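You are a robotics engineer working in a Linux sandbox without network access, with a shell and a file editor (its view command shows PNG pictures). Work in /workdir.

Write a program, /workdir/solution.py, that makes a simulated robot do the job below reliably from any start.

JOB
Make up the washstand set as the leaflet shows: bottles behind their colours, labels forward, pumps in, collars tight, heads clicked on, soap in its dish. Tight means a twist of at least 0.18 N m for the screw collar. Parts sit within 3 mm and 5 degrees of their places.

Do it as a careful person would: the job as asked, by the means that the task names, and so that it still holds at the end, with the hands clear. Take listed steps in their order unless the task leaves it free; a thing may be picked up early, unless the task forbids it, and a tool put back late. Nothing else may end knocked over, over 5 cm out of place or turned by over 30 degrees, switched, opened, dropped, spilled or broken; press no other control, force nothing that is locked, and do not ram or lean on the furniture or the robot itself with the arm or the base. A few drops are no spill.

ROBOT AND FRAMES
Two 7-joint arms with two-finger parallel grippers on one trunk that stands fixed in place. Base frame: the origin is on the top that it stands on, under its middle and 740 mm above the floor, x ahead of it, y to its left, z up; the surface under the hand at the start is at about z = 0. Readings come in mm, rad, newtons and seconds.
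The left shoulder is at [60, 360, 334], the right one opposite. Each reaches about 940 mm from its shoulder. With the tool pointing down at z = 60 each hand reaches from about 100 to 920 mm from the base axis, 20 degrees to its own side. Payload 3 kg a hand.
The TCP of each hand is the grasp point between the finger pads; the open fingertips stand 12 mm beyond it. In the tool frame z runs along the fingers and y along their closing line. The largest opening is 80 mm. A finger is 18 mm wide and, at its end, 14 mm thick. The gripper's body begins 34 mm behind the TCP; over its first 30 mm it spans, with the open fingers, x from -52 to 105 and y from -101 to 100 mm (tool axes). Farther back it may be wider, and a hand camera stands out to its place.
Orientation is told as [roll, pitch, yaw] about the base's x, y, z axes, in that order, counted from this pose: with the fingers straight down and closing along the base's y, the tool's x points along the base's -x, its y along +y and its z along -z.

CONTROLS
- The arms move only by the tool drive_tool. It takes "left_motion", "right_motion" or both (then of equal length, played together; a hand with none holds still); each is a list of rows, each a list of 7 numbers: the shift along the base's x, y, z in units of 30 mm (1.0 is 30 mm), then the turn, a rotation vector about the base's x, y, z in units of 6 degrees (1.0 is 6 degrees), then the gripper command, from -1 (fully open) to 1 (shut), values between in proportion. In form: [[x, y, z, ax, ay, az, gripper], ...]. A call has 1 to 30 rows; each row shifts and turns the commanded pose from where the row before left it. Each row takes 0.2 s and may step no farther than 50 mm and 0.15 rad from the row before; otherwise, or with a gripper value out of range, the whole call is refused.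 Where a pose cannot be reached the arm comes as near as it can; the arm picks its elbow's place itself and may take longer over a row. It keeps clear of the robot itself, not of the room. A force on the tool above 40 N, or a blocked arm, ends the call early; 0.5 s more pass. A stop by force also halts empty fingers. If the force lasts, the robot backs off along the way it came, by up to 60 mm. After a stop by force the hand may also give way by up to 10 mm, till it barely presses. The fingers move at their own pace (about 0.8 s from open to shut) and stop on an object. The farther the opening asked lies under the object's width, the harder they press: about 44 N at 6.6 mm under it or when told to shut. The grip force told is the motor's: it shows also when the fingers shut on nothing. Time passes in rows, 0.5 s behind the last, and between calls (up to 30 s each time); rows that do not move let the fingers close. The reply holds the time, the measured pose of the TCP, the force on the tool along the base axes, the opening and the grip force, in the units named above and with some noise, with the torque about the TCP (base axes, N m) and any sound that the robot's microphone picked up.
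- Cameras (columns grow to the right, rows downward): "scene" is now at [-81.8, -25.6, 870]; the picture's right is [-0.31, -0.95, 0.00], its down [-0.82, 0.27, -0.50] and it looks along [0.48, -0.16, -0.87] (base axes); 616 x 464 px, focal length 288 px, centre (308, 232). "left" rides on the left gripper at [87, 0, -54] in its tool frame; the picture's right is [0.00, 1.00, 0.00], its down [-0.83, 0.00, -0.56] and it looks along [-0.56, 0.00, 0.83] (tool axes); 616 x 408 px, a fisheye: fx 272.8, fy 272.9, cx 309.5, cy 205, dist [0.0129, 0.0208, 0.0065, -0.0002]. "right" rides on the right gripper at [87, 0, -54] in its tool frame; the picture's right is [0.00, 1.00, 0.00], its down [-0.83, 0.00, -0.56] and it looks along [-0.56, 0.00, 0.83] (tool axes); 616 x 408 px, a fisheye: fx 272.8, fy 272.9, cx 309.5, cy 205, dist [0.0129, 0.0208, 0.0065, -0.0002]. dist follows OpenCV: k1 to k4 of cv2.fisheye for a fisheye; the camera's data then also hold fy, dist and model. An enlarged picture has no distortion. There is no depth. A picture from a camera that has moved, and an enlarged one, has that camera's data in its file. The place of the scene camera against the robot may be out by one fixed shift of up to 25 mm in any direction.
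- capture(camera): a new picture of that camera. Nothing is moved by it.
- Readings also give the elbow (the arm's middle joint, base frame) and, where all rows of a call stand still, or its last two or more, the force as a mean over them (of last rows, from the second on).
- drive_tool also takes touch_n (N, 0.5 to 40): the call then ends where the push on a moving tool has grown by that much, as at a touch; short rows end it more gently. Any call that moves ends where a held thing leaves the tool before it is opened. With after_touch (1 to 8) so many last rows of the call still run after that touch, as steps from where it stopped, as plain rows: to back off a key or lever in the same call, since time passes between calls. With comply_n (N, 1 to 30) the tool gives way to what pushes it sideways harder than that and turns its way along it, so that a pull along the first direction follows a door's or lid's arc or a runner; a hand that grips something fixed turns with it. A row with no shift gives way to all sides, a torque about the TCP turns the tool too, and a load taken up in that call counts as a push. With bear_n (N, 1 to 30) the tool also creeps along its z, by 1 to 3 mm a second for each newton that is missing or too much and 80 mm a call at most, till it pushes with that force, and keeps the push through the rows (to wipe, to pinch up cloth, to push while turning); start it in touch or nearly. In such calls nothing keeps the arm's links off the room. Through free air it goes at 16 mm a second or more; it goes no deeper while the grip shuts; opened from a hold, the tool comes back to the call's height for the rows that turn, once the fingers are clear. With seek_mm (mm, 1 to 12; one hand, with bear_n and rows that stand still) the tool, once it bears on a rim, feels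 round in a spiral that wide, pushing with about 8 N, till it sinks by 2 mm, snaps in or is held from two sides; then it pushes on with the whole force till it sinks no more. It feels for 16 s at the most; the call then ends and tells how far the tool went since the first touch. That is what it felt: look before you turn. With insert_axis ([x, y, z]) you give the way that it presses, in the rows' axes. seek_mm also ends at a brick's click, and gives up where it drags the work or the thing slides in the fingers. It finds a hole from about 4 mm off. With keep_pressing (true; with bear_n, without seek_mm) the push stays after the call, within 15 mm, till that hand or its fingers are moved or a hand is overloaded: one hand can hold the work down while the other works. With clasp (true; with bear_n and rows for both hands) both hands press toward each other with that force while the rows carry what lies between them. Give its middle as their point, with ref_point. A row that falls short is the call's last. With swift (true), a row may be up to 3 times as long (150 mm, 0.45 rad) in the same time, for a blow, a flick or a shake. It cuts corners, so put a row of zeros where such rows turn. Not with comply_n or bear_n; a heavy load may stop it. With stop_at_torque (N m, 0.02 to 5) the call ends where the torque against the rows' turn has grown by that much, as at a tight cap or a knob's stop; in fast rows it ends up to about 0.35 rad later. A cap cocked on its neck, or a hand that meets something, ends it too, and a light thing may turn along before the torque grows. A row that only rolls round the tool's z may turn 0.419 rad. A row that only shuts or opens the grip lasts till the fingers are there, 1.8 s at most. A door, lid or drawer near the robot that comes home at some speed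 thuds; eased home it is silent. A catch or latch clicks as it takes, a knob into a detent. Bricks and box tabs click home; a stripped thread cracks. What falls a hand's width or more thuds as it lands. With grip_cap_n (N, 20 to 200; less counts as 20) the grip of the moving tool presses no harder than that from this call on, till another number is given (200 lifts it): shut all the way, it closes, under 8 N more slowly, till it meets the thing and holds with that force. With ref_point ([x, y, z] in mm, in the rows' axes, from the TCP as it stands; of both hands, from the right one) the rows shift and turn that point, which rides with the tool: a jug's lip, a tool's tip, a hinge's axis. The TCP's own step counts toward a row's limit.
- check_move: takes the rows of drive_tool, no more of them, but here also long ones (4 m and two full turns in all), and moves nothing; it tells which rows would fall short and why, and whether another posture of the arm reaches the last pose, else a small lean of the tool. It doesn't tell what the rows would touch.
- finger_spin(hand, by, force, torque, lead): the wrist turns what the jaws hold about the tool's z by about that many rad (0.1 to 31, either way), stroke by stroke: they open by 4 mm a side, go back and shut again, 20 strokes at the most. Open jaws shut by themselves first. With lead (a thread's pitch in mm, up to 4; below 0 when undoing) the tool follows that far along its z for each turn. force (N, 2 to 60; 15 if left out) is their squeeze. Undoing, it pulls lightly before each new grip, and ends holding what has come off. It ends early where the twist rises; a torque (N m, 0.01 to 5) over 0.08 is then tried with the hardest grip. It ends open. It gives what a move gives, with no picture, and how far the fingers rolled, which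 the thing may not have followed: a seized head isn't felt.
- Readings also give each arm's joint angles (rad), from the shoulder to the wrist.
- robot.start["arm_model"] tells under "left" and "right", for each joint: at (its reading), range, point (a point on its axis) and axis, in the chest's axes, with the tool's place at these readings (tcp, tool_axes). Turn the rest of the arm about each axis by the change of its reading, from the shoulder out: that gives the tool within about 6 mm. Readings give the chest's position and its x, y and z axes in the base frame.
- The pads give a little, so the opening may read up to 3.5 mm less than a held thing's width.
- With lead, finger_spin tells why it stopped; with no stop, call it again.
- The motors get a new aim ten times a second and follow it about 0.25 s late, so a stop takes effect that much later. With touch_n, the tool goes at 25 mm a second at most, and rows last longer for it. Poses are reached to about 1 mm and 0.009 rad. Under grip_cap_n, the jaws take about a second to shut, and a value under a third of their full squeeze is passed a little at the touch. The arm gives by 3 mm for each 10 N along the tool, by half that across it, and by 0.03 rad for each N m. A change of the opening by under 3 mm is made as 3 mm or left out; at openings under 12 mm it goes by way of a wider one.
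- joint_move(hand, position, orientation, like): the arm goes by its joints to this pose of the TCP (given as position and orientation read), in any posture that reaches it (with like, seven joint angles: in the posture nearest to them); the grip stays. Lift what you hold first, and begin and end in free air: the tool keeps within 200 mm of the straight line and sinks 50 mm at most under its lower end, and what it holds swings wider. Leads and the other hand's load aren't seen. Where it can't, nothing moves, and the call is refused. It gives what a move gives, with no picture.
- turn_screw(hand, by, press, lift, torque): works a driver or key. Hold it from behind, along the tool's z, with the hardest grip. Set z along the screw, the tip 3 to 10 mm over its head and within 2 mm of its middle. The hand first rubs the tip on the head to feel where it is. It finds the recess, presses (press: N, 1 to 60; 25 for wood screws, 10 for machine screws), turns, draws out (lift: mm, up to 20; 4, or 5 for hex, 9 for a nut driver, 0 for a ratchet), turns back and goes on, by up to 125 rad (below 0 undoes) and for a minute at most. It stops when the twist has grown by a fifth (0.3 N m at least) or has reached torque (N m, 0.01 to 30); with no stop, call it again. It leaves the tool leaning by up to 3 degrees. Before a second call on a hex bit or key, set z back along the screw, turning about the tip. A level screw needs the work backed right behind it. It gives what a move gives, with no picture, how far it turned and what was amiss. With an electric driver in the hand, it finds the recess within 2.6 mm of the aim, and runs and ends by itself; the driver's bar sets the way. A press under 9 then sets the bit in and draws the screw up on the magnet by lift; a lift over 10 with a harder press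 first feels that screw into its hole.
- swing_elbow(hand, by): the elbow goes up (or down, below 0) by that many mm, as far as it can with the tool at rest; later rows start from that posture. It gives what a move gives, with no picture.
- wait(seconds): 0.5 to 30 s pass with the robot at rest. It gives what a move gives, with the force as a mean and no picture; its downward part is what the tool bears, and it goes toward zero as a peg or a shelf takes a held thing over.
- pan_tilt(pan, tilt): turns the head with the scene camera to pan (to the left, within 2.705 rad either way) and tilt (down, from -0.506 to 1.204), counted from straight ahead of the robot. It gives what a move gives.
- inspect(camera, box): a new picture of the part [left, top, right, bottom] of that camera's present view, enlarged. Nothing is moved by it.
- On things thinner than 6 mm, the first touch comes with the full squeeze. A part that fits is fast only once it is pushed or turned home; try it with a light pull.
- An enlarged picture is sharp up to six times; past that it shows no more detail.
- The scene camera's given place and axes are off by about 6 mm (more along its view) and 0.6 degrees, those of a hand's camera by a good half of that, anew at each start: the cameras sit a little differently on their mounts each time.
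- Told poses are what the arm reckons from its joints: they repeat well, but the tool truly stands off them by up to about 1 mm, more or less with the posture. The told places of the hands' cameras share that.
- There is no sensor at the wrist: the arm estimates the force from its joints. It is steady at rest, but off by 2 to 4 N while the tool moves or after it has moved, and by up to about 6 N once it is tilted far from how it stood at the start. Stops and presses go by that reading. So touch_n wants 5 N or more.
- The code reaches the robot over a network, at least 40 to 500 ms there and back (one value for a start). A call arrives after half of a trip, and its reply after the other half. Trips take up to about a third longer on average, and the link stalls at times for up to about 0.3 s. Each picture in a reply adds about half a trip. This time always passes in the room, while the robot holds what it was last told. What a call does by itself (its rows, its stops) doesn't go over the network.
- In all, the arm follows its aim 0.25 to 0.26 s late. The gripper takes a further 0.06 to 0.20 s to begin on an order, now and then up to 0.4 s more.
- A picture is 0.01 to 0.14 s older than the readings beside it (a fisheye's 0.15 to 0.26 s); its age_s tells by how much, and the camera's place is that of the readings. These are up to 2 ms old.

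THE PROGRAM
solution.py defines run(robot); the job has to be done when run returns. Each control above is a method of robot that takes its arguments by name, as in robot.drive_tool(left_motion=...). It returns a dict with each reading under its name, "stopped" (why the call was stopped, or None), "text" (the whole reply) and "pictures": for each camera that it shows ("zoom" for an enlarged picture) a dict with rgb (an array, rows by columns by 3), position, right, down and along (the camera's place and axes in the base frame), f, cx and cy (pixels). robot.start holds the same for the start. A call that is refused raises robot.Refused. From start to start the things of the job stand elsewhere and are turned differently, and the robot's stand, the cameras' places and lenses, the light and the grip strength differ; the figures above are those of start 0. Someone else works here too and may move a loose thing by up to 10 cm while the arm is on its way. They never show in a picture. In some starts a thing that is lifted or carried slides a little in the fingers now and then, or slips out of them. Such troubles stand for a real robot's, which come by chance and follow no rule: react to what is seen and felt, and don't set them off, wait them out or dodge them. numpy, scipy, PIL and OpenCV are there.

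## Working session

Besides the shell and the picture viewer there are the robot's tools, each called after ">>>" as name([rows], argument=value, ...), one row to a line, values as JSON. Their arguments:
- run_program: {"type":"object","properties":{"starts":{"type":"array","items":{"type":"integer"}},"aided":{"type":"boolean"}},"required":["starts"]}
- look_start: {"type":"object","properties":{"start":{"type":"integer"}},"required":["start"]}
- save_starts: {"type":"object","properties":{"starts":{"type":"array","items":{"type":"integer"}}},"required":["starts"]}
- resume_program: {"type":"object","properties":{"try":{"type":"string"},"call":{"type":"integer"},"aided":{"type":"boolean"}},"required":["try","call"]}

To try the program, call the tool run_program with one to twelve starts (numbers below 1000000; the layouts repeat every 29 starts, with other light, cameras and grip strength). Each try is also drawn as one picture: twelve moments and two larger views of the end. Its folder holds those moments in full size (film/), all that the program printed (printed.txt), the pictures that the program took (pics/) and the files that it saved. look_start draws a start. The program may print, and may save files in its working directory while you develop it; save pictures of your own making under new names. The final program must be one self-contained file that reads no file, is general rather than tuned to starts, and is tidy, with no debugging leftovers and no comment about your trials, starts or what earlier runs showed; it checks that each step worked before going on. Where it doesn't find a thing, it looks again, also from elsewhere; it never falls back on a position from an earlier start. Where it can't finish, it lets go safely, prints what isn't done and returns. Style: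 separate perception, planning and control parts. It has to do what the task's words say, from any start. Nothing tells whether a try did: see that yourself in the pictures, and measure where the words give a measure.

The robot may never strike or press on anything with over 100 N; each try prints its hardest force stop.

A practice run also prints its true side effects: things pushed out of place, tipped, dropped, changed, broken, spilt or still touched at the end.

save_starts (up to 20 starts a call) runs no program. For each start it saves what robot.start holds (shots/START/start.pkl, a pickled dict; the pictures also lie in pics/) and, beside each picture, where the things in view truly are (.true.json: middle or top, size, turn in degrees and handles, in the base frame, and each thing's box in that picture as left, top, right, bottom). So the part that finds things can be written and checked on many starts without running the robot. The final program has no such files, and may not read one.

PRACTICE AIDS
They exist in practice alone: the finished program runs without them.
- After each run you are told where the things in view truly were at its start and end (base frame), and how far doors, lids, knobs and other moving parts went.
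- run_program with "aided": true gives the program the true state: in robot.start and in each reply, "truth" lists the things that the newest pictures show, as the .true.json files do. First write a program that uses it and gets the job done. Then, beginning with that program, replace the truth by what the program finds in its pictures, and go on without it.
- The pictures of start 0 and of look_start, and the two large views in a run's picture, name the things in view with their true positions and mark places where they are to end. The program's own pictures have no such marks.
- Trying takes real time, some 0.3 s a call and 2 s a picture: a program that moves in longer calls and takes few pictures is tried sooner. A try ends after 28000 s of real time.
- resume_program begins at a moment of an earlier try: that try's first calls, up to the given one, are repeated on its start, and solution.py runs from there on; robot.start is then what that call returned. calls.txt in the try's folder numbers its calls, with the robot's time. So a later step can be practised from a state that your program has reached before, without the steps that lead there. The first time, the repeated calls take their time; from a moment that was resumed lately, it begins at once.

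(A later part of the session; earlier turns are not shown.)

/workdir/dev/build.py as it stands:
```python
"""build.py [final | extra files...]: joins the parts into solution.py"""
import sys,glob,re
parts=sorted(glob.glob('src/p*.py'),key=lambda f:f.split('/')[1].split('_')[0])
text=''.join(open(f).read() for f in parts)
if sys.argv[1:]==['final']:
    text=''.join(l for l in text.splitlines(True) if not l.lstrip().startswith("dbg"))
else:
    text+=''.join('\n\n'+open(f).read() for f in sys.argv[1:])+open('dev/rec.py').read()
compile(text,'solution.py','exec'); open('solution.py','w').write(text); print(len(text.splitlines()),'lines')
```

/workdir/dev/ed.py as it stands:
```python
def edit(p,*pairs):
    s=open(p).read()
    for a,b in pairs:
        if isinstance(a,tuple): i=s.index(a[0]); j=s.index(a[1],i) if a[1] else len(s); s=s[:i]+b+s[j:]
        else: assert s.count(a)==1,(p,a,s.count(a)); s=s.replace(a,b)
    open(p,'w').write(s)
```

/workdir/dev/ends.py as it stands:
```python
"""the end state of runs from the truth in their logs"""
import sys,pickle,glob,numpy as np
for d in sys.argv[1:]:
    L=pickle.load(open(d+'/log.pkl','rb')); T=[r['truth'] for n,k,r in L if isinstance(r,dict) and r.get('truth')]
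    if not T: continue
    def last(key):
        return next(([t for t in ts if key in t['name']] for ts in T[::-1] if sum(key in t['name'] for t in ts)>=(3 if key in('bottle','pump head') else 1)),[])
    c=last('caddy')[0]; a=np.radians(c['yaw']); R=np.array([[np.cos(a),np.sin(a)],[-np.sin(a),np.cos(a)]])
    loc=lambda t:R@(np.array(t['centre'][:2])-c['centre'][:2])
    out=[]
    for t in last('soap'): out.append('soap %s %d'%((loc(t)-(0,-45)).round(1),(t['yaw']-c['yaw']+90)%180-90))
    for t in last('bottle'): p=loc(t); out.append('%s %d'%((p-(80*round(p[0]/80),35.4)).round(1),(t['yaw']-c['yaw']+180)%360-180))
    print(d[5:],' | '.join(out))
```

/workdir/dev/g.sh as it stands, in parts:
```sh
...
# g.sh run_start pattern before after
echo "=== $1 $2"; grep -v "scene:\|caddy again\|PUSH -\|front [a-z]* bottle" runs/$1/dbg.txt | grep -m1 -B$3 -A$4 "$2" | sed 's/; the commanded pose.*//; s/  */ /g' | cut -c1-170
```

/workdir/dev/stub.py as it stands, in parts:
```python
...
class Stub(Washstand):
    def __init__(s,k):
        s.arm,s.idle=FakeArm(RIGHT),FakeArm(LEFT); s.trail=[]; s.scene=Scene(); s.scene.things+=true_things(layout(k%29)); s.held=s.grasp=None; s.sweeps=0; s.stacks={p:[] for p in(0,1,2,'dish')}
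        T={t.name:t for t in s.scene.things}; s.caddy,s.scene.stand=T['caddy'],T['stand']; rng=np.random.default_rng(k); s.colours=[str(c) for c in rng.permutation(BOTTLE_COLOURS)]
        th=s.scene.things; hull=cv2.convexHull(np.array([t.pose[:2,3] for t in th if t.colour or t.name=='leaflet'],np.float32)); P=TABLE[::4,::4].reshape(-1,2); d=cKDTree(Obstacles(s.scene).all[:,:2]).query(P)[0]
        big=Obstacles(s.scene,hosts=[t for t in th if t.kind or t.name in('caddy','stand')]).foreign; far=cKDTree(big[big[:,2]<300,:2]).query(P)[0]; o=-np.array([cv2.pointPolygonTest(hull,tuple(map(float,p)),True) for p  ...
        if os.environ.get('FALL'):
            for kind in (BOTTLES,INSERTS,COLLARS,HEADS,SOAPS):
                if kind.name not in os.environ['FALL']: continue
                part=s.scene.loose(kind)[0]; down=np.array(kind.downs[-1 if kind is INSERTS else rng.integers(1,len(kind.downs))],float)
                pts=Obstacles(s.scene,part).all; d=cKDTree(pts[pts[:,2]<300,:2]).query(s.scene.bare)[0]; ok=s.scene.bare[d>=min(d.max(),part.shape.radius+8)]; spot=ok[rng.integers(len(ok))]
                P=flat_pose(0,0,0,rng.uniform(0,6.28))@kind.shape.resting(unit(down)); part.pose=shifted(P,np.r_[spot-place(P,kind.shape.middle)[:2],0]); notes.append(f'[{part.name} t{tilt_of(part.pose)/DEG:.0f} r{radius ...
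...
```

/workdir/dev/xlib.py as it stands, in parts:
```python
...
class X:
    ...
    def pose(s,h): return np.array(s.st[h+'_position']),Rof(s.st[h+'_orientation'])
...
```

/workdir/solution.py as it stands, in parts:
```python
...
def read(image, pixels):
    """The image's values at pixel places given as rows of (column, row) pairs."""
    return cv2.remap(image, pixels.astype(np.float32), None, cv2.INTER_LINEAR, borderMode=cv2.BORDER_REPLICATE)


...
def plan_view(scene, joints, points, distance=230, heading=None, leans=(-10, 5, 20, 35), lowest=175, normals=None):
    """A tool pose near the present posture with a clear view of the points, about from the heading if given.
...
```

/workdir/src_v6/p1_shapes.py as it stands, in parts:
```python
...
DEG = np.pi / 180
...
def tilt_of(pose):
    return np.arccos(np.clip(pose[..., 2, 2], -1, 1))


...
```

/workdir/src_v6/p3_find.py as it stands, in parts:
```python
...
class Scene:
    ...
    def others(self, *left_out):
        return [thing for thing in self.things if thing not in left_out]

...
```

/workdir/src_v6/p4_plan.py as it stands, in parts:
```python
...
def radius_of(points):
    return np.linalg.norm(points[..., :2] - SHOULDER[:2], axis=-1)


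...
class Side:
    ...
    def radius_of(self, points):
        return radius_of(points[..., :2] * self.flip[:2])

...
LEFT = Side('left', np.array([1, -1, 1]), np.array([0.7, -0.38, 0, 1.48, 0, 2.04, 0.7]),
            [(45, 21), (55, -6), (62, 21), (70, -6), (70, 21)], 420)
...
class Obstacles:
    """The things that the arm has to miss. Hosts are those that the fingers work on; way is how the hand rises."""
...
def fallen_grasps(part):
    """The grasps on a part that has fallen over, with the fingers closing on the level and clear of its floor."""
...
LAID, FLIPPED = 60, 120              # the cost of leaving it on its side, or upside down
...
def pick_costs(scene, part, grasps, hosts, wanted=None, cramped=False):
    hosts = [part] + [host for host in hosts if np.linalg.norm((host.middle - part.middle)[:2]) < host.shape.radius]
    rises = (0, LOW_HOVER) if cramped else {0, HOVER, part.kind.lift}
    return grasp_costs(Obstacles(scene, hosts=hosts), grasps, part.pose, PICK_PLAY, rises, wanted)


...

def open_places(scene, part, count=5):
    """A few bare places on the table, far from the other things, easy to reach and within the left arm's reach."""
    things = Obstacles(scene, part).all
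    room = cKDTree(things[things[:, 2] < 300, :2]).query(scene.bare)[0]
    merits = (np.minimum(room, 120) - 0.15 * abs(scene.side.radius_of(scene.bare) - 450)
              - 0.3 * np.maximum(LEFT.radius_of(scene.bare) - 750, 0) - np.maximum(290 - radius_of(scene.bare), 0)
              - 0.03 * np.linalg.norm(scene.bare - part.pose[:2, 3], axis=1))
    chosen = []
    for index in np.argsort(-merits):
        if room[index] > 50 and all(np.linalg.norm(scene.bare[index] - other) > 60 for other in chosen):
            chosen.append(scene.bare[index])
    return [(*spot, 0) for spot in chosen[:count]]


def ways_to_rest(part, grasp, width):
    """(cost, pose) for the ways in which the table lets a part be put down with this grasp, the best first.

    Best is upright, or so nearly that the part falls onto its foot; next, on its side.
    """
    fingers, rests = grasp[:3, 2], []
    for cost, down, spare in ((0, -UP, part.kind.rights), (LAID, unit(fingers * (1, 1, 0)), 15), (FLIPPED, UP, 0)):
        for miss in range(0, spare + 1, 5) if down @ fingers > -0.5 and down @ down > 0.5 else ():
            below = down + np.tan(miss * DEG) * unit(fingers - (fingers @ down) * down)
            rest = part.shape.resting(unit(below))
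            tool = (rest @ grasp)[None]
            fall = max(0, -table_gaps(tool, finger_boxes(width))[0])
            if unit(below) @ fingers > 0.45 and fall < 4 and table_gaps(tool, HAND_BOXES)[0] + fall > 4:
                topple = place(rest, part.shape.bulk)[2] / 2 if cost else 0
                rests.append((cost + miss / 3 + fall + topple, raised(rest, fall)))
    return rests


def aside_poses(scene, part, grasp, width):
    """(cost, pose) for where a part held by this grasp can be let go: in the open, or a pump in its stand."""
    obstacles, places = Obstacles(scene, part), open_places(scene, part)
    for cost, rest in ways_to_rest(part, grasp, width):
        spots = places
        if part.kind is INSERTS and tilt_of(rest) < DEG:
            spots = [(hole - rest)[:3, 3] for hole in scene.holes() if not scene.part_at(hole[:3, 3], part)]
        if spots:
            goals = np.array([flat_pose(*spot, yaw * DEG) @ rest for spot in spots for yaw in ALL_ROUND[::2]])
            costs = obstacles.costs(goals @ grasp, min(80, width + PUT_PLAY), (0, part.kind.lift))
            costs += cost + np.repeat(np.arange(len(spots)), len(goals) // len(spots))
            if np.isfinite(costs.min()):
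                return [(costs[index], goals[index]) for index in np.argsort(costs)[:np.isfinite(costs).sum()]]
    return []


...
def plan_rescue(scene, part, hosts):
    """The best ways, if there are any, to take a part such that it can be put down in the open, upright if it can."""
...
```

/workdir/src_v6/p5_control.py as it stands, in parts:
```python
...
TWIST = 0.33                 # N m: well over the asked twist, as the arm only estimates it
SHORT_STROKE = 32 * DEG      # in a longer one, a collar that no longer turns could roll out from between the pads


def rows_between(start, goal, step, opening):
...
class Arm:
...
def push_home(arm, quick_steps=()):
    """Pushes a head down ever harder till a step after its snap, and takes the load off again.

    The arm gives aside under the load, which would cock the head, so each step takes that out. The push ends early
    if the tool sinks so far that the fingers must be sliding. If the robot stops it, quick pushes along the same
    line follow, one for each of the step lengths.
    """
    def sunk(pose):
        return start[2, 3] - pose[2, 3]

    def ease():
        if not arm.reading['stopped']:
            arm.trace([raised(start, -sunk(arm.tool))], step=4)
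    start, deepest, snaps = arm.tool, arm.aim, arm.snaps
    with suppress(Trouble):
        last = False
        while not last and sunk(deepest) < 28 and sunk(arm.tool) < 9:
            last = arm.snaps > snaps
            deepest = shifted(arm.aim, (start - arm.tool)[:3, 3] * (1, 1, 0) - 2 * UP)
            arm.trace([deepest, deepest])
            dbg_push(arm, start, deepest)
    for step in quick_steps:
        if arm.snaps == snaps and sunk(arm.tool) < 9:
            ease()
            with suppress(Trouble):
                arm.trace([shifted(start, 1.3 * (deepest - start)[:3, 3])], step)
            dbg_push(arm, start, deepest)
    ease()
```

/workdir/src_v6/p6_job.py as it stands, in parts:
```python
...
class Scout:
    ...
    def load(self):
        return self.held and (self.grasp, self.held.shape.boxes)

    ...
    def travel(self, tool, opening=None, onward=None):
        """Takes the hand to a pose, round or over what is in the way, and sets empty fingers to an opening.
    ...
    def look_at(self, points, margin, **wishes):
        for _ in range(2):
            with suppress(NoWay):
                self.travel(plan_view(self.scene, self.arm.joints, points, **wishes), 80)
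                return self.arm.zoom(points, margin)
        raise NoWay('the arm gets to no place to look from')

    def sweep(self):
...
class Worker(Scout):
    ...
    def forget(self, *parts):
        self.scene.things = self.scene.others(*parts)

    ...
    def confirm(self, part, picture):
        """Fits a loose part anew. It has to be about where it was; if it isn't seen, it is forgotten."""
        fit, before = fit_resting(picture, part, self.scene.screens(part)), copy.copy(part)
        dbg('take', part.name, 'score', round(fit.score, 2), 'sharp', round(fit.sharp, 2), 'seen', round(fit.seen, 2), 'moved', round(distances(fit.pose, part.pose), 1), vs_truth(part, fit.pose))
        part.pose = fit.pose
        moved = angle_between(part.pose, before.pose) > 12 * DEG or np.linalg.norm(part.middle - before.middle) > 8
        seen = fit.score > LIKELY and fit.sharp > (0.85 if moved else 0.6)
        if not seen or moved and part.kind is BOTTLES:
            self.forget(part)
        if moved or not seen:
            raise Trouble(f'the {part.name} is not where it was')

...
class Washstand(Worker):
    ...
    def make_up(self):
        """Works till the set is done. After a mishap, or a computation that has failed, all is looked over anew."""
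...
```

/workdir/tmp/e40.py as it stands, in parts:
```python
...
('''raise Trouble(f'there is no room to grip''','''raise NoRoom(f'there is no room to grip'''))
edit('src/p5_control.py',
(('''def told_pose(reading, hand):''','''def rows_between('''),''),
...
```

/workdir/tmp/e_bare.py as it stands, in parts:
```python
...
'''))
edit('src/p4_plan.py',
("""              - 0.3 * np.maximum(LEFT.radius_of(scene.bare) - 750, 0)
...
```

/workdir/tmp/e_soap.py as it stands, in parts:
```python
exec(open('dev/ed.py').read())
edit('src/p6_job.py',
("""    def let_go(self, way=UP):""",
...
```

```bash
cd /workdir; python3 dev/ends.py runs/045_* | cut -d'|' -f1 | tr '\n' ';'; echo; grep -h "centre" runs/045_*/dbg.txt | tr -s ' ' | tr '\n' ';'; echo; grep "PUSH\|check head\|snap\|press from" runs/045_start166/dbg.txt | sed 's/  */ /g' | cut -c1-170
```

```text
045_start145 soap [0.4 1. ] 0 ;045_start148 soap [0.3 0.4] 0 ;045_start153 soap [ 0.8 -0.2] 0 ;045_start154 soap [0.7 0.5] 0 ;045_start157 soap [0.1 0.1] 0 ;045_start158 soap [1.2 1. ] 1 ;045_start160 soap [ 0.1 -0.1] 0 ;045_start166 soap [-0.7  0.9] -1 ;045_start168 soap [-0.6  0.6] -1 ;045_start171 soap [-0.7 -0.2] -1 ;
[586] centre [-0.41 1.29 -0. ];[689] centre [-1.05 0.17 -0. ];[1106] centre [ 1.4 -0.03 0. ];[570] centre [ 1.25 -0.41 -0. ];[762] centre [ 0.53 -0.76 -0. ];[658] centre [ 0.01 -0.27 -0. ];[821] centre [ 0.5 -0.23 -0. ];[879] centre [-0.57 0.13 -0. ];[880] centre [-0.87 0.15 -0. ];[726] centre [1.38 0.71 0. ];
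[732] drive_tool: heard: snap
[732] PUSH SNAP cmd [ -0.5 -0.9 -12. ] moved [-0.6 0. -7.8] F [2.1, -0.3, 12.4] head z 159.0 tilt 1 lean 24
[737] check head score 0.84 sharp 0.9 seen 1.0 shift [-0.11 0.54 0.11] tilt 0.2 spin -0.4 |err [ 0.1 -1. 0.1] yaw -0.6 tilt 0.2/1
[774] check head score 0.94 sharp 0.96 seen 1.0 shift [-0.12 -0.76 1.44] tilt 0.8 spin -0.8 |err [ 1.5 1.5 -0.5] yaw 0.0 tilt 0.8/1
[781] press from 0.3 lean 10
[786] drive_tool: heard: snap
[786] PUSH SNAP cmd [ -1.9 -2. -10. ] moved [ 0.4 0.8 -1.1] F [1.6, 0.7, 23.8] head z 161.0 tilt 4 lean 10
[791] check head score 0.78 sharp 0.78 seen 1.0 shift [-1.67 0.14 -0.45] tilt 1.5 spin -0.2 |err [ 0.1 1.8 -2.2] yaw 0.6 tilt 1.5/4
[812] drive_tool: heard: snap
[812] PUSH SNAP cmd [ 0. -0.5 -12. ] moved [ 0. 0.1 -7.7] F [-1.4, -0.9, 11.7] head z 160.0 tilt 0 lean 20
[817] check head score 0.85 sharp 0.92 seen 1.0 shift [0.15 0.32 0.3 ] tilt 1.0 spin -0.1 |err [1.4 1.5 0.1] yaw 0.7 tilt 1.0/0
[891] check head score 0.93 sharp 0.97 seen 1.0 shift [2.23 1.29 0.07] tilt 0.4 spin -0.5 |err [1.6 0.6 0. ] yaw -1.0 tilt 0.4/0
[893] check head score 0.89 sharp 0.96 seen 0.97 shift [ 1.23 -2.61 0.57] tilt 1.3 spin -1.3 |err [ 0.6 -0.6 -1.9] yaw -0.6 tilt 1.3/3
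[895] check head score 0.84 sharp 0.97 seen 1.0 shift [ 0.42 -1.33 -0.33] tilt 0.6 spin -0.5 |err [ 1.1 0.7 -0.3] yaw 0.3 tilt 0.6/0
```

```bash
cd /workdir && grep -v "scene:\|caddy again\|PUSH -\|front [a-z]* bottle\|lean [a-z]* bottle\|stroke\|locate\|pumps \[" runs/045_start153/dbg.txt | sed 's/; the commanded pose.*//; s/  */ /g; s/ (the readings are from after the stop)//' | awk '/== .* bottle/{p=1} /== pump/{p=0} p' | cut -c1-140 | head -70
```

```text
[62] == purple bottle cost 7.4 lean 10 t 89.1 
[66] take purple bottle score 0.88 sharp 0.92 seen 1.0 moved 2.2 |err [-0.1 -2. -0.2] yaw 0.1 tilt 0.3/0
[69] width 51.6 52 24.2
[72] REFUSED joint_move it found no way there; nothing moved
[106] REFUSED joint_move it found no way there; nothing moved
[110] REFUSED joint_move it found no way there; nothing moved
[112] held purple bottle score 0.86 sharp 0.9 seen 0.58 slip [-1.38 1.51 0.73] 1.1 |err [-0. -1.5 0.9] yaw -1.1 tilt 1.0/0
[112] host caddy score 0.91 sharp 0.91 seen 0.51 moved [ 1.22 -1.69 0.02] |err [-0. -1.7 0. ] yaw 0.1 tilt 0.0/0
[115] touch at 1.7
[118] check purple bottle score 0.99 sharp 0.98 seen 0.82 shift [-0.31 -0. 0.81] tilt 0.7 spin 0.4 |err [ 0.2 -2.5 0.3] yaw -0.6 tilt 0.7/0
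[118] == green bottle cost 11.4 lean 10 t 152.2 
[130] take green bottle score 0.92 sharp 0.92 seen 1.0 moved 2.9 |err [-2.8 -0.6 -0.7] yaw 0.5 tilt 0.3/0
[132] drive_tool: right hand out of reach, approached as far as the arm can: row 9 (row 9: the arm would meet the robot's body; short by 4.0
[132] TROUBLE the hand did not get down to the green bottle
[155] == green bottle cost 11.5 lean 10 t 201.2 
[161] take green bottle score 0.84 sharp 0.89 seen 1.0 moved 3.9 |err [ 0.3 -1.5 -0.4] yaw 0.3 tilt 0.1/0
[165] width 51.5 52 23.6
[167] drive_tool: stopped in row 5 (right hand): the held thing left the tool
[167] TROUBLE the move was stopped: stopped in row 5 (right hand): the held thing left the tool
[170] drive_tool: right hand out of reach, approached as far as the arm can: row 2 (row 2: joint 5, 6 at its end (1 is at the shoulder); sho
[199] spot green 0 [ 108. -128. 60.] bottle 0.85 0.88 1.0 91 |err [-1.6 -1. 0.1] yaw -93.0 tilt 91.3/90
[202] == green bottle cost 95.9 lean 106 t 268.6 DETOUR 
[207] take green bottle score 0.88 sharp 0.82 seen 1.0 moved 1.5 |err [-1.1 -1.3 0.2] yaw -102.3 tilt 91.1/90
[210] width 52.1 52 24.7
[217] held green bottle score 0.91 sharp 0.88 seen 0.81 slip [-1.62 -1.15 -0.22] 2.2 |err [ 0.4 -1.8 0.3] yaw -146.6 tilt 91.3/89
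[218] aside green bottle [248. -88. 26.03] 90
[220] touch at 3.2
[228] spot green 0 [268. -84. 60.] bottle 0.84 0.82 1.0 90 |err [-1.1 -1.1 -0.2] yaw 157.0 tilt 89.7/90
[228] == green bottle cost 26.7 lean 60 t 314.1 DETOUR 
[232] take green bottle score 0.82 sharp 0.94 seen 1.0 moved 2.1 |err [-0.4 -2. 0.1] yaw 169.5 tilt 89.9/90
[235] width 52.0 52 24.6
[242] joint_move: heard: thud | stopped (right hand): the held thing left the tool
[242] TROUBLE the arm was stopped: stopped (right hand): the held thing left the tool
[273] spot green 0 [ 876. -500. 60.] bottle 0.85 0.87 1.0 90 |err [ 0.3 0.2 -0. ] yaw 113.7 tilt 90.3/90
[277] == green bottle cost 118.3 lean 120 t 388.9 DETOUR 
[283] take green bottle score 0.84 sharp 0.87 seen 1.0 moved 4.9 |err [-0.2 2.9 -0.3] yaw 42.1 tilt 89.6/90
[286] width 52.2 52 24.1
[291] REFUSED joint_move it found no way there; nothing moved
[303] held green bottle score 1.0 sharp 1.0 seen 0.7 slip [-0.6 1.43 0.76] 1.5 |err [-0.4 0.7 0.1] yaw 68.5 tilt 89.9/91
[305] aside green bottle [248. -88. 26.27] 90
[307] touch at 0.8
[310] joint_move: stopped (right hand): the force on the tool passed its limit at 56 N
[310] TROUBLE the arm was stopped: stopped (right hand): the force on the tool passed its limit at 56 N
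[311] drive_tool: right hand out of reach, approached as far as the arm can: row 5 (row 5: joint 1, 4 at its end (1 is at the shoulder); sho
[336] spot green 0 [ 292. -100. 60.] bottle 0.73 0.6 1.0 92 |err [-1.3 -0. -0.1] yaw 169.7 tilt 92.3/90
[338] spot green 0 [ 420. -268. 60.] bottle 0.34 0.67 0.66 91 |err [ 66. -150.7 18.6] yaw 38.4 tilt 91.3/90
[340] TROUBLE no green bottle was found
[363] spot green 0 [ 692. -840. 60.] bottle 0.12 0.24 1.0 0 |err [ 352.3 -785.9 30.5] yaw 51.9 tilt 0.0/90
[369] spot green 0 [308. -96. 60.] bottle 0.71 0.74 1.0 89 |err [-0.5 -1.1 0.1] yaw -14.9 tilt 89.3/90
[371] == green bottle cost 91.4 lean 89 t 528.8 DETOUR 
[374] take green bottle score 0.92 sharp 0.92 seen 1.0 moved 2.2 |err [-0.1 -1.5 0.4] yaw 8.7 tilt 88.9/90
[377] width 52.1 52 24.9
[381] held green bottle score 0.87 sharp 0.93 seen 0.84 slip [-2.17 -1.54 0.04] 2.0 |err [-0. -2.3 1. ] yaw -28.4 tilt 91.8/91
[382] aside green bottle [248. -88. 26.08] 90
[384] touch at 1.5
[391] spot green 0 [296. -88. 60.] bottle 0.85 0.83 1.0 90 |err [-1. -0.7 -0.1] yaw 108.5 tilt 90.4/90
[391] == green bottle cost 27.6 lean 60 t 562.7 DETOUR 
[395] take green bottle score 0.83 sharp 0.97 seen 1.0 moved 2.9 |err [-0.3 -1.8 -0.1] yaw 93.9 tilt 90.1/90
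[398] width 52.0 52 24.9
[406] held green bottle score 0.9 sharp 0.99 seen 0.83 slip [-1.44 0.02 0.45] 0.8 |err [-0.5 -1.4 1.3] yaw 0.6 tilt 0.9/0
[407] aside green bottle [ 520. -168. 0.] 0
[409] touch at 1.4
[411] label [nan nan nan nan] None
[415] label [nan nan 0. nan] None
[417] label [0.82 nan 0. 0. ] 0
[417] == green bottle cost 6.8 lean 0 t 613.0 
[420] take green bottle score 0.88 sharp 0.94 seen 1.0 moved 3.4 |err [-1.4 0.8 0.1] yaw 0.6 tilt 0.2/0
[423] width 51.5 52 23.4
[429] held green bottle score 0.82 sharp 0.94 seen 0.61 slip [0.39 1.76 0.66] 1.3 |err [-2.1 -1. 1.1] yaw -0.6 tilt 1.1/0
[429] host caddy score 0.88 sharp 0.88 seen 0.47 moved [-1.03 1.66 0.26] |err [-1.1 -0.1 0.3] yaw -0.1 tilt 0.1/0
```

```bash
cd /workdir && python3 - <<'E'
import pickle,numpy as np
L=pickle.load(open('runs/045_start166/log.pkl','rb')); st={}
for i,(n,k,r) in enumerate(L):
    if not isinstance(r,dict): continue
    st.update(r)
    if 757<=i<=792 or i>885:
        h=[t for t in r.get('truth') or [] if 'pump head' in t['name'] and np.hypot(t['centre'][0]-216,t['centre'][1]+147)<25]
        b=[t for t in r.get('truth') or [] if 'green' in t['name']]
        if h and (i<790 or i==893): print(i,n[:5],np.round(st['right_position'],1),np.round(st['right_force']),round(st['right_grip_width']),h[0]['centre'],h[0]['foot_top_z'],h[0]['tilt'],b and (b[0]['centre'],b[0]['tilt']),'snap' in r['text'])
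print(h[0])
E
grep "TROUBLE" -B3 runs/045_start153/dbg.txt | sed 's/; the commanded pose.*//; s/  */ /g' | tail -14 | cut -c1-150;  grep "TROUBLE" -B3 runs/045_start168/dbg.txt | sed 's/; the commanded pose.*//; s/  */ /g' | cut -c1-150
```

```text
757 drive [ 216.5 -134.3  194.8] [ 0. -0. -0.] 25 [216.0, -146.0, 187.0] [174.0, 199.0] 0 ([218.0, -135.0, 69.0], 0) False
758 inspe [ 216.5 -134.3  194.8] [ 0. -0. -0.] 25 [216.0, -146.0, 187.0] [174.0, 199.0] 0 ([218.0, -135.0, 69.0], 0) False
759 drive [ 216.4 -134.5  195. ] [-0.  0. -1.] 25 [216.0, -146.0, 187.0] [175.0, 199.0] 1 ([218.0, -135.0, 69.0], 0) False
760 drive [ 216.9 -134.2  175.3] [-2. -1. -2.] 25 [216.0, -146.0, 167.0] [155.0, 180.0] 1 ([218.0, -135.0, 70.0], 0) False
761 drive [ 216.6 -134.7  174. ] [-2. -0.  2.] 25 [216.0, -147.0, 166.0] [154.0, 178.0] 1 ([217.0, -136.0, 69.0], 0) False
762 drive [ 216.7 -134.   174.3] [-3. -2.  9.] 25 [216.0, -146.0, 166.0] [154.0, 178.0] 1 ([217.0, -135.0, 69.0], 0) False
763 drive [ 217.4 -133.6  174.1] [-4. -3. 15.] 25 [217.0, -146.0, 166.0] [154.0, 178.0] 0 ([218.0, -135.0, 69.0], 0) False
764 drive [ 217.1 -133.5  173.7] [-3. -3. 17.] 25 [217.0, -146.0, 166.0] [153.0, 178.0] 1 ([218.0, -135.0, 69.0], 0) False
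765 drive [ 216.7 -133.9  172.7] [-2. -3. 20.] 25 [216.0, -146.0, 165.0] [152.0, 177.0] 1 ([218.0, -135.0, 68.0], 0) False
766 drive [ 217.2 -134.   172.2] [-2. -2. 25.] 25 [216.0, -146.0, 164.0] [152.0, 176.0] 1 ([218.0, -135.0, 68.0], 0) False
767 drive [ 216.8 -133.3  171.2] [-2. -1. 28.] 25 [216.0, -146.0, 164.0] [151.0, 177.0] 2 ([218.0, -135.0, 68.0], 0) False
768 drive [ 217.  -133.9  170.1] [-4.  1. 31.] 25 [217.0, -146.0, 163.0] [150.0, 176.0] 2 ([218.0, -135.0, 68.0], 0) False
769 drive [ 216.8 -133.6  168. ] [-1.  1. 29.] 25 [216.0, -146.0, 162.0] [149.0, 175.0] 2 ([218.0, -135.0, 68.0], 0) False
770 drive [ 217.3 -134.4  166.2] [-3.  3. 28.] 24 [217.0, -146.0, 160.0] [148.0, 173.0] 1 ([218.0, -135.0, 68.0], 0) False
771 drive [ 216.5 -134.6  166.2] [-1. -0.  1.] 24 [216.0, -147.0, 161.0] [148.0, 173.0] 1 ([218.0, -136.0, 69.0], 0) False
772 drive [ 216.5 -134.6  166.1] [-0. -0.  0.] 35 [216.0, -147.0, 161.0] [148.0, 173.0] 1 ([217.0, -136.0, 69.0], 0) False
773 drive [ 216.3 -135.   221.4] [-0. -1. -3.] 35 [216.0, -147.0, 161.0] [148.0, 173.0] 1 ([217.0, -136.0, 69.0], 0) False
774 inspe [ 216.3 -135.   221.4] [-0. -1. -3.] 35 [216.0, -147.0, 161.0] [148.0, 173.0] 1 ([217.0, -136.0, 69.0], 0) False
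775 drive [ 216.4 -134.9  221.3] [-0. -1. -2.] 12 [216.0, -147.0, 161.0] [148.0, 173.0] 1 ([217.0, -136.0, 69.0], 0) False
776 joint [ 215.3 -145.3  271.5] [-0. -2. -2.] 12 [216.0, -147.0, 161.0] [148.0, 173.0] 1 ([217.0, -136.0, 69.0], 0) False
777 joint [ 214.8 -138.3  239.6] [-0.  0.  1.] 12 [216.0, -147.0, 161.0] [148.0, 173.0] 1 ([217.0, -136.0, 69.0], 0) False
778 drive [ 214.8 -138.3  239.7] [0. 0. 1.] 12 [216.0, -147.0, 161.0] [148.0, 173.0] 1 ([217.0, -136.0, 69.0], 0) False
779 drive [ 213.7 -138.   241.1] [ 1.  1. -1.] 12 [216.0, -147.0, 161.0] [148.0, 173.0] 1 ([217.0, -136.0, 69.0], 0) False
780 drive [ 213.9 -137.6  211.9] [-1. -1.  1.] 12 [216.0, -147.0, 161.0] [148.0, 173.0] 1 ([217.0, -136.0, 69.0], 0) False
781 drive [ 214.7 -137.   186.1] [-1. -2.  2.] 12 [216.0, -147.0, 161.0] [148.0, 173.0] 1 ([217.0, -136.0, 69.0], 0) False
782 drive [ 214.9 -136.7  185.8] [-2. -1.  6.] 12 [216.0, -147.0, 161.0] [148.0, 173.0] 1 ([218.0, -136.0, 68.0], 0) False
783 drive [ 215.2 -136.8  185.6] [-2. -1. 12.] 12 [216.0, -147.0, 161.0] [148.0, 173.0] 1 ([218.0, -136.0, 68.0], 0) False
784 drive [ 215.2 -136.3  185.5] [-1. -1. 15.] 12 [216.0, -146.0, 161.0] [148.0, 173.0] 2 ([218.0, -135.0, 68.0], 0) False
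785 drive [ 215.4 -136.2  185.1] [-0. -0. 20.] 12 [216.0, -146.0, 161.0] [147.0, 174.0] 3 ([217.0, -136.0, 68.0], 0) False
786 drive [ 215.1 -136.2  185. ] [ 2.  1. 24.] 12 [216.0, -146.0, 161.0] [147.0, 175.0] 4 ([217.0, -136.0, 68.0], 0) True
787 drive [ 215.  -136.4  184.8] [ 2.  1. 30.] 12 [216.0, -147.0, 161.0] [147.0, 175.0] 4 ([217.0, -136.0, 68.0], 0) False
788 drive [ 214.6 -136.9  185.3] [-1.  1.  2.] 12 [215.0, -147.0, 161.0] [147.0, 175.0] 4 ([217.0, -136.0, 69.0], 0) False
789 drive [ 214.1 -138.4  239.8] [-2.  0. -3.] 12 [216.0, -147.0, 161.0] [147.0, 175.0] 4 ([217.0, -136.0, 69.0], 0) False
893 inspe [ 220.6 -137.3  261. ] [-2. -1. -2.] 80 [216.0, -147.0, 161.0] [147.0, 174.0] 3 ([217.0, -136.0, 69.0], 0) False
{'name': 'pump head', 'centre': [216.0, -147.0, 161.0], 'size': [26.0, 49.0, 24.0], 'yaw': -4.0, 'tilt': 3, 'foot_top_z': [147.0, 174.0]}
[463] take pump score 0.96 sharp 0.92 seen 0.55 moved 2.3 |err [-1.9 -1.5 -0.3] tilt 0.0/0
[466] width 13.0 14 20.6
[468] drive_tool: stopped in row 5 (right hand): the held thing left the tool
[468] TROUBLE the move was stopped: stopped in row 5 (right hand): the held thing left the tool
--
[520] take pump score 1.0 sharp 1.0 seen 0.55 moved 1.5 |err [-1.9 0.6 0.1] tilt 0.2/0
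[523] width 13.1 14 21.2
[525] drive_tool: stopped in row 4 (right hand): the held thing left the tool
[525] TROUBLE the move was stopped: stopped in row 4 (right hand): the held thing left the tool
--
[988] check head score 0.71 sharp 0.76 seen 1.0 shift [-0.09 -0.38 0.37] tilt 1.6 spin 9.5 |err [-1.4 0. 0.1] yaw 7.8 tilt 1.6/3
[996] check head score 0.91 sharp 1.0 seen 1.0 shift [-2.34 0.33 0.33] tilt 2.1 spin -7.8 |err [-2.3 -1. 0.3] yaw 0.5 tilt 2.1/3
[997] check head score 0.9 sharp 1.0 seen 1.0 shift [-2.27 0.41 0.62] tilt 2.3 spin -7.7 |err [-2.2 -0.8 0.2] yaw 0.6 tilt 2.3/3
[997] TROUBLE the spout does not point to the front
[640] REFUSED joint_move it found no way there; nothing moved
[651] held soap score 0.99 sharp 1.0 seen 0.76 slip [-0.23 0.39 -0.8 ] 2.4 |err [-0.5 -0.2 0.5] yaw -0.4 tilt 2.6/3
[651] host caddy score 0.82 sharp 0.97 seen 0.21 moved [ 0.71 -0.43 0.06] |err [0.7 0.7 0.2] yaw -0.4 tilt 0.1/0
[651] TROUBLE the soap sits badly in the fingers
--
[713] take soap score 0.97 sharp 0.98 seen 1.0 moved 2.1 |err [0.7 0.4 0.7] yaw -0.3 tilt 0.1/0
[716] width 61.6 62 20.4
[718] drive_tool: stopped in row 5 (right hand): the held thing left the tool
[718] TROUBLE the move was stopped: stopped in row 5 (right hand): the held thing left the tool
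--
[779] REFUSED joint_move it found no way there; nothing moved
[790] held soap score 0.99 sharp 1.0 seen 0.74 slip [-0.06 -1.37 -0.77] 3.8 |err [-0.6 0.2 1. ] yaw 0.4 tilt 3.6/5
[790] host caddy score 0.8 sharp 0.95 seen 0.21 moved [-0.12 -0.75 0.07] |err [ 0.6 -0.1 0.3] yaw -0.5 tilt 0.1/0
[790] TROUBLE the soap sits badly in the fingers
```

```bash
cd /workdir && python3 - <<'E'
import pickle,numpy as np,glob
L=pickle.load(open('runs/045_start153/log.pkl','rb')); st={}
for i,(n,k,r) in enumerate(L):
    if not isinstance(r,dict): continue
    st.update(r)
    if 237<=i<=245:
        b=[t for t in r.get('truth') or [] if 'green' in t['name']]
        print(i,n[:5],st['t'],np.round(st['right_position']),np.round(k.get('position',[])),np.round(st['right_joint angles'],2),b and (b[0]['centre'],b[0]['tilt']))
rows=[]
for d in glob.glob('runs/045_*'):
    L=pickle.load(open(d+'/log.pkl','rb')); st={}; prev=None
    for i,(n,k,r) in enumerate(L):
        if not isinstance(r,dict): continue
        old=dict(st); st.update(r)
        if n=='joint_move' and prev=='joint_move' and k['hand']=='right' and not r['stopped'] and '158' in d:
            rows.append((np.linalg.norm(np.subtract(st['right_position'],old['right_position'])),np.abs(np.subtract(st['right_joint angles'],old['right_joint angles'])).max(),st['t']-old['t']))
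        prev=n
rows=np.array(rows); rows=rows[np.argsort(rows[:,1])]
np.set_printoptions(precision=2,suppress=True); print(rows[::max(1,len(rows)//22)])
E
grep -h -B1 "left the tool" runs/04*/dbg.txt runs/03[0-3]*/dbg.txt | grep "left the tool" | grep -v TROUBLE | sed 's/^\[[0-9]*\] //; s/; the comm.*//; s/in row [0-9]* //' | sort | uniq -c
```

```text
237 drive 329.2 [326. -87.  84.] [] [ 0.08  0.28  0.58  2.5   0.22  0.84 -2.66] ([301.0, -87.0, 81.0], 90)
238 joint 332.1 [ 514. -274.  182.] [ 514. -273.  183.] [-0.14  0.04  0.3   2.44  0.1   0.78 -2.41] ([497.0, -260.0, 170.0], 67)
239 joint 334.6 [ 550. -532.  328.] [ 549. -532.  328.] [-0.72 -0.21  0.4   2.37 -0.02  0.71 -2.15] ([548.0, -515.0, 309.0], 48)
240 joint 336.6 [ 600. -573.  217.] [ 600. -573.  217.] [-1.28  0.23  0.92  2.42  0.25  0.09 -1.27] ([623.0, -562.0, 213.0], 86)
241 joint 338.8 [ 566. -692.  296.] [ 566. -692.  296.] [-1.9   0.66  1.48  2.45  0.52 -0.51 -0.39] ([581.0, -713.0, 302.0], 108)
242 joint 340.2 [ 576. -634.  265.] [ 573. -479.  224.] [-1.83  0.68  1.52  2.46  0.77 -0.44 -0.37] ([909.0, -488.0, 49.0], 66)
243 drive 341.9 [ 575. -638.  270.] [] [-1.85  0.66  1.53  2.46  0.77 -0.43 -0.37] ([927.0, -486.0, 26.0], 90)
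244 drive 343.3 [ 575. -638.  270.] [] [-1.85  0.66  1.53  2.46  0.77 -0.43 -0.37] ([927.0, -486.0, 26.0], 90)
245 drive 345.2 [ 575. -638.  326.] [] [-2.06  0.44  1.74  2.44  0.89 -0.23 -0.32] ([927.0, -486.0, 26.0], 90)
[[ 40.73   0.05   0.9 ]
 [ 42.62   0.09   1.  ]
 [ 32.03   0.1    0.9 ]
 [ 29.17   0.11   1.  ]
 [ 36.78   0.13   0.9 ]
 [ 87.47   0.2    1.1 ]
 [ 73.71   0.3    1.2 ]
 [ 83.5    0.35   1.3 ]
 [ 96.9    0.45   1.5 ]
 [150.47   0.5    1.5 ]
 [162.06   0.56   1.7 ]
 [245.9    0.59   1.5 ]
 [167.2    0.62   1.6 ]
 [135.48   0.65   1.8 ]
 [ 96.01   0.66   1.7 ]
 [268.48   0.69   1.9 ]
 [ 14.71   0.71   2.3 ]
 [184.87   0.84   1.9 ]
 [111.1    1.12   2.3 ]
 [206.     1.35   2.6 ]
 [157.39   1.49   2.7 ]
 [311.08   1.69   3.  ]
 [149.83   1.93   3.3 ]]
      5 drive_tool: stopped (right hand): the held thing left the tool
      2 joint_move: heard: thud | stopped (right hand): the held thing left the tool
```

```bash
cd /workdir && cat > tmp/e_fix.py <<'E'
exec(open('dev/ed.py').read())
edit('src/p6_job.py',
("""            self.forget(part)
            height, radius = part.kind.spots[0]
""","""            with suppress(NoWay):
                self.travel(plan_view(self.scene, arm.joints, part.corners), 80)
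            self.forget(part)
            height, radius = part.kind.spots[0]
"""))
edit('src/p5_control.py',
("sunk(deepest) < 28 and sunk(arm.tool) < 9:","sunk(deepest) < 28 and sunk(arm.tool) < SLIDING:"),
("arm.snaps == snaps and sunk(arm.tool) < 9:","arm.snaps == snaps and sunk(arm.tool) < SLIDING:"),
("from between the pads\n","from between the pads\nSLIDING = 11.0               # mm: a tool that sinks farther than this on a head is sliding down it\n"))
E
python3 tmp/e_fix.py; export OMP_NUM_THREADS=1 OPENBLAS_NUM_THREADS=1; (echo 8 0 13 15 | FALL=bottle timeout 400 xargs -n1 -P2 python3 dev/stub.py | sed -E 's/(rrt FAIL [0-9]+s; ?)+/F /g' | cut -c1-260); python3 dev/build.py final && python3 dev/lint.py && cp solution.py tmp/final_c.py && rm -rf src_v6 && cp -r src src_v6 && sed -n 1,40p solution.py && grep -n -i "dbg\|truth\|start[ _]*[0-9]\|trial\|layout" solution.py
```

```text
0 42s 221 [yellow bottle t90 r197]; yellow bottle c97 l90 D; aside yellow bottle 90; yellow bottle c22 l65 D; aside yellow bottle 5; soap c20 l10 
13 39s 69 [yellow bottle t90 r486]; yellow bottle c92 l90 D; aside yellow bottle 90; yellow bottle c20 l60 D; aside yellow bottle 0; collar c19 l20 ; soap c17 l3 
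15 34s 91 [yellow bottle t90 r414]; yellow bottle c21 l60 D; aside yellow bottle 0; strokes of 30 lean -30; collar c15 l48 ; soap c18 l15 
8 131s 206 [yellow bottle t90 r533]; yellow bottle c92 l90 D; aside yellow bottle 90; yellow bottle c93 l90 D; aside yellow bottle 90; yellow bottle c93 l90 D; aside yellow bottle 90; yellow bottle c93 l90 D; aside yellow bottle 90; yellow bottle c93 l90 D; as
2684 lines
unused def run
"""Makes up the washstand set with the right arm and its hand camera; the left arm helps where that has no room.

The file has five parts: geometry and shapes, perception, planning, control and the job.
Lengths are in mm and angles in rad; a pose is a 4 x 4 matrix in the base frame.
"""
import copy
import itertools
from contextlib import suppress
from dataclasses import dataclass, field

import cv2
import numpy as np
from scipy.spatial import cKDTree
from scipy.spatial.transform import Rotation

# ======================================================================================
# Geometry and shapes
# ======================================================================================

DEG = np.pi / 180
UP = np.array([0.0, 0.0, 1.0])
TOOL_DOWN = np.diag([-1.0, 1.0, -1.0])
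CORNERS = np.array(list(itertools.product((0, 1), repeat=3)))


class Trouble(Exception):
    """A step did not go as planned."""


class NoWay(Trouble):
    """The arm cannot get to a pose, but has touched nothing."""


class NoRoom(Trouble):
    """The arm has no room for a step, and its hand is empty."""


class Gone(Trouble):
    """The fingers have found a part missing from the set."""
```

```bash
cd /workdir && export OMP_NUM_THREADS=1 OPENBLAS_NUM_THREADS=1; cat > tmp/k4.py <<'E'
import sys,os
os.environ['FALL']='bottle'
exec(open('dev/stub.py').read().split("MISHAPS=4")[0])
class Stop(BaseException): pass
_pa=plan_aside; n=0
def plan_aside(scene,part,grasp,width,seat=None):
    global n
    g=_pa(scene,part,grasp,width,seat); n+=1
    print('goal',g[:3,3].round(),'axis',g[:3,2].round(2),'places',np.round(open_places(scene,part))[:,:2].tolist())
    later,moved=copy.copy(scene),copy.copy(part); later.things=scene.others(part)+[moved]; moved.pose=g
    gr=fallen_grasps(moved); wanted=np.array([any(c<LAID for c,_ in ways_to_rest(part,*h)) for h in zip(gr.poses,gr.widths)])
    c=pick_costs(later,moved,gr,[],wanted)+gr.costs; print(' wanted',wanted.sum(),'best',np.sort(c)[:4])
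    for p in plan_rescue(later,moved,[]): print('  plan',round(p.cost),round(180-tilt_of(p.pick)/DEG),p.cramped,end=';')
    print()
    for i in np.argsort(c)[:2]:
        if np.isfinite(c[i]): print('  rests',[(round(a,1),round(tilt_of(b)/DEG)) for a,b in ways_to_rest(moved,gr.poses[i],gr.widths[i])],'aside',[(round(a,1),round(tilt_of(b)/DEG)) for a,b in aside_poses(later,moved,gr.poses[i],gr.widths[i])[:1]])
    if n>=2: raise Stop
    return g
w=Stub(int(sys.argv[1]))
try: w.make_up()
except Stop: print(notes)
E
python3 tmp/k4.py 8 | cut -c1-400
```

```text
goal [152. 120.  26.] axis [-0.5   0.87  0.  ] places [[152.0, 120.0], [520.0, -168.0], [456.0, -120.0], [392.0, -72.0], [200.0, -40.0]]
 wanted 22 best [inf inf inf inf]
  plan 93 90 False;  plan 103 90 True;
goal [152. 120.  26.] axis [-0.5   0.87  0.  ] places [[152.0, 120.0], [520.0, -168.0], [456.0, -120.0], [392.0, -72.0], [200.0, -40.0]]
 wanted 22 best [inf inf inf inf]
  plan 93 90 False;  plan 103 90 True;
['[yellow bottle t90 r533]', 'yellow bottle c92 l90 D', 'out9/1s', 'out12/1s', 'aside yellow bottle 90', 'yellow bottle c93 l90 D']
```

```bash
cd /workdir && cat > tmp/e_fix.py <<'E'
exec(open('dev/ed.py').read())
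edit('src/p4_plan.py',
(("def open_places","def ways_to_rest"),
'''def open_places(scene, part, lying):
    """Some bare places on the table, far from the other things and easy to reach.

    A part that is to stand goes within the left arm's reach; for one that is to lie, the choice is wider.
    """
    things = Obstacles(scene, part).all
    room = cKDTree(things[things[:, 2] < 300, :2]).query(scene.bare)[0]
    merits = (np.minimum(room, 120) - 0.15 * abs(scene.side.radius_of(scene.bare) - 450)
              - np.maximum(290 - radius_of(scene.bare), 0) - 0.03 * np.linalg.norm(scene.bare - part.pose[:2, 3], axis=1)
              - 0.3 * (not lying) * np.maximum(LEFT.radius_of(scene.bare) - 750, 0))
    chosen, count, spacing = ([], 12, 90) if lying else ([], 5, 60)
    for index in np.argsort(-merits):
        if room[index] > 50 and all(np.linalg.norm(scene.bare[index] - other) > spacing for other in chosen):
            chosen.append(scene.bare[index])
    return [(*spot, 0) for spot in chosen[:count]]


'''),
("""    obstacles, places = Obstacles(scene, part), open_places(scene, part)
""","""    obstacles = Obstacles(scene, part)
"""),
("        spots = places\n","        spots = open_places(scene, part, lying=tilt_of(rest) > 45 * DEG)\n"),
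("    chosen, count, spacing = ([], 12, 90) if lying else ([], 5, 60)\n","    count, spacing = (12, 90) if lying else (5, 60)\n    chosen = []\n"),
("""              - np.maximum(290 - radius_of(scene.bare), 0) - 0.03 * np.linalg.norm(scene.bare - part.pose[:2, 3], axis=1)
""","""              - np.maximum(290 - radius_of(scene.bare), 0)
              - 0.03 * np.linalg.norm(scene.bare - part.pose[:2, 3], axis=1)
"""))
edit('dev/stub.py',("&(P[:,1]<190)&(P[:,1]>-300))]","&(P[:,1]<190)&(o<100+40*(P[:,1]>-300)))]"))
E
python3 tmp/e_fix.py; export OMP_NUM_THREADS=1 OPENBLAS_NUM_THREADS=1; (echo 8 0 1 2 4 5 9 10 14 16 17 19 20 22 | FALL=bottle timeout 570 xargs -n1 -P2 python3 dev/stub.py | sed -E 's/(rrt FAIL [0-9]+s; ?)+/F /g; s/ bottle//g' | cut -c1-200)
```

```text
8 33s 346 [yellow t90 r315]; yellow c30 l60 D; aside yellow 0; yellow c19 l0 D; aside yellow 0; soap c16 l3 
0 44s 405 [yellow t90 r219]; yellow c96 l95 D; aside yellow 90; yellow c22 l65 D; aside yellow 5; soap c20 l10 
1 34s 394 [yellow t90 r500]; yellow c22 l60 D; aside yellow 0
2 35s 388 [yellow t90 r533]; yellow c21 l60 D; aside yellow 0
4 36s 356 [yellow t90 r736]; green c21 l20 D; aside green 0; yellow c99 l90 D; aside yellow 90; yellow c20 l60 D; aside yellow 0
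5 39s 339 [yellow t90 r167]; yellow c98 l120 D; aside yellow 90; yellow c24 l60 D; aside yellow 0; green c22 l34 D; aside green 0
9 37s 236 [yellow t90 r722]; yellow c100 l85 D; aside yellow 90; yellow c20 l60 D; aside yellow 0; soap c14 l3 
10 38s 364 [yellow t90 r327]; yellow c20 l60 D; aside yellow 0
14 34s 340 [yellow t90 r370]; yellow c20 l60 D; aside yellow 0
16 37s 428 [yellow t90 r734]; yellow c100 l90 D; aside yellow 90; yellow c21 l60 D; aside yellow 0
17 38s 282 [yellow t90 r158]; yellow c97 l120 D; aside yellow 90; yellow c20 l60 D; aside yellow 0
19 32s 359 [yellow t90 r299]; yellow c26 l60 D; aside yellow 0
20 35s 367 [yellow t90 r204]; yellow c22 l60 D; aside yellow 0; green c14 l10 ; soap c14 l6 
22 24s 373 [yellow t90 r339]; yellow c22 l60 D; aside yellow 0; yellow c19 l0 D; aside yellow 0
```

```bash
cd /workdir && cat dev/z5.py | cut -c1-220; python3 dev/build.py dev/truth.py dev/z5.py
```

```text
# recovery test: now and then the carried part is let fall on the way, and the job has to go on by itself
_job=run
def run(robot):
    rng=np.random.default_rng(int(abs(robot.start['left_position'][0])*10))
    todo=set(rng.choice(['collar','head','pump','soap','bottle'],2,replace=False,p=[.3,.3,.2,.1,.1]))
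    aim=Worker.aim_load
    def aim_load(w,seat):
        part,arm=w.held,w.arm
        if part.kind.name in todo:
            todo.discard(part.kind.name); sc=w.scene
            places=open_places(sc,part); spot=places[rng.integers(min(3,len(places)))]; h=rng.uniform(110,170)+100*(part.kind is INSERTS)
            goals=np.array([flat_pose(*spot[:2],h,y*DEG)@w.grasp for y in ALL_ROUND]); c=Obstacles(sc,part).costs(goals,40); w.travel(goals[c.argmin()])
            a=rng.uniform(0,6.28); arm.opening=min(80,arm.width+14); arm.trace([shifted(arm.aim,25*turn(2,a)[:,0])],step=rng.uniform(5,15))
            arm.call('wait',seconds=2); arm.grip(0); dbg('DROP',part.name,spot,round(h))
        return aim(w,seat)
    Worker.aim_load=aim_load
    try: _job(robot)
    finally: Worker.aim_load=aim
2799 lines
```

```bash
cd /workdir && sed -i 's/open_places(sc,part)/open_places(sc,part,False)/; s/p=\[.3,.3,.2,.1,.1\]/p=[.15,.15,.15,.05,.5]/' dev/z5.py && python3 dev/build.py dev/truth.py dev/z5.py
```

```text
2799 lines
```

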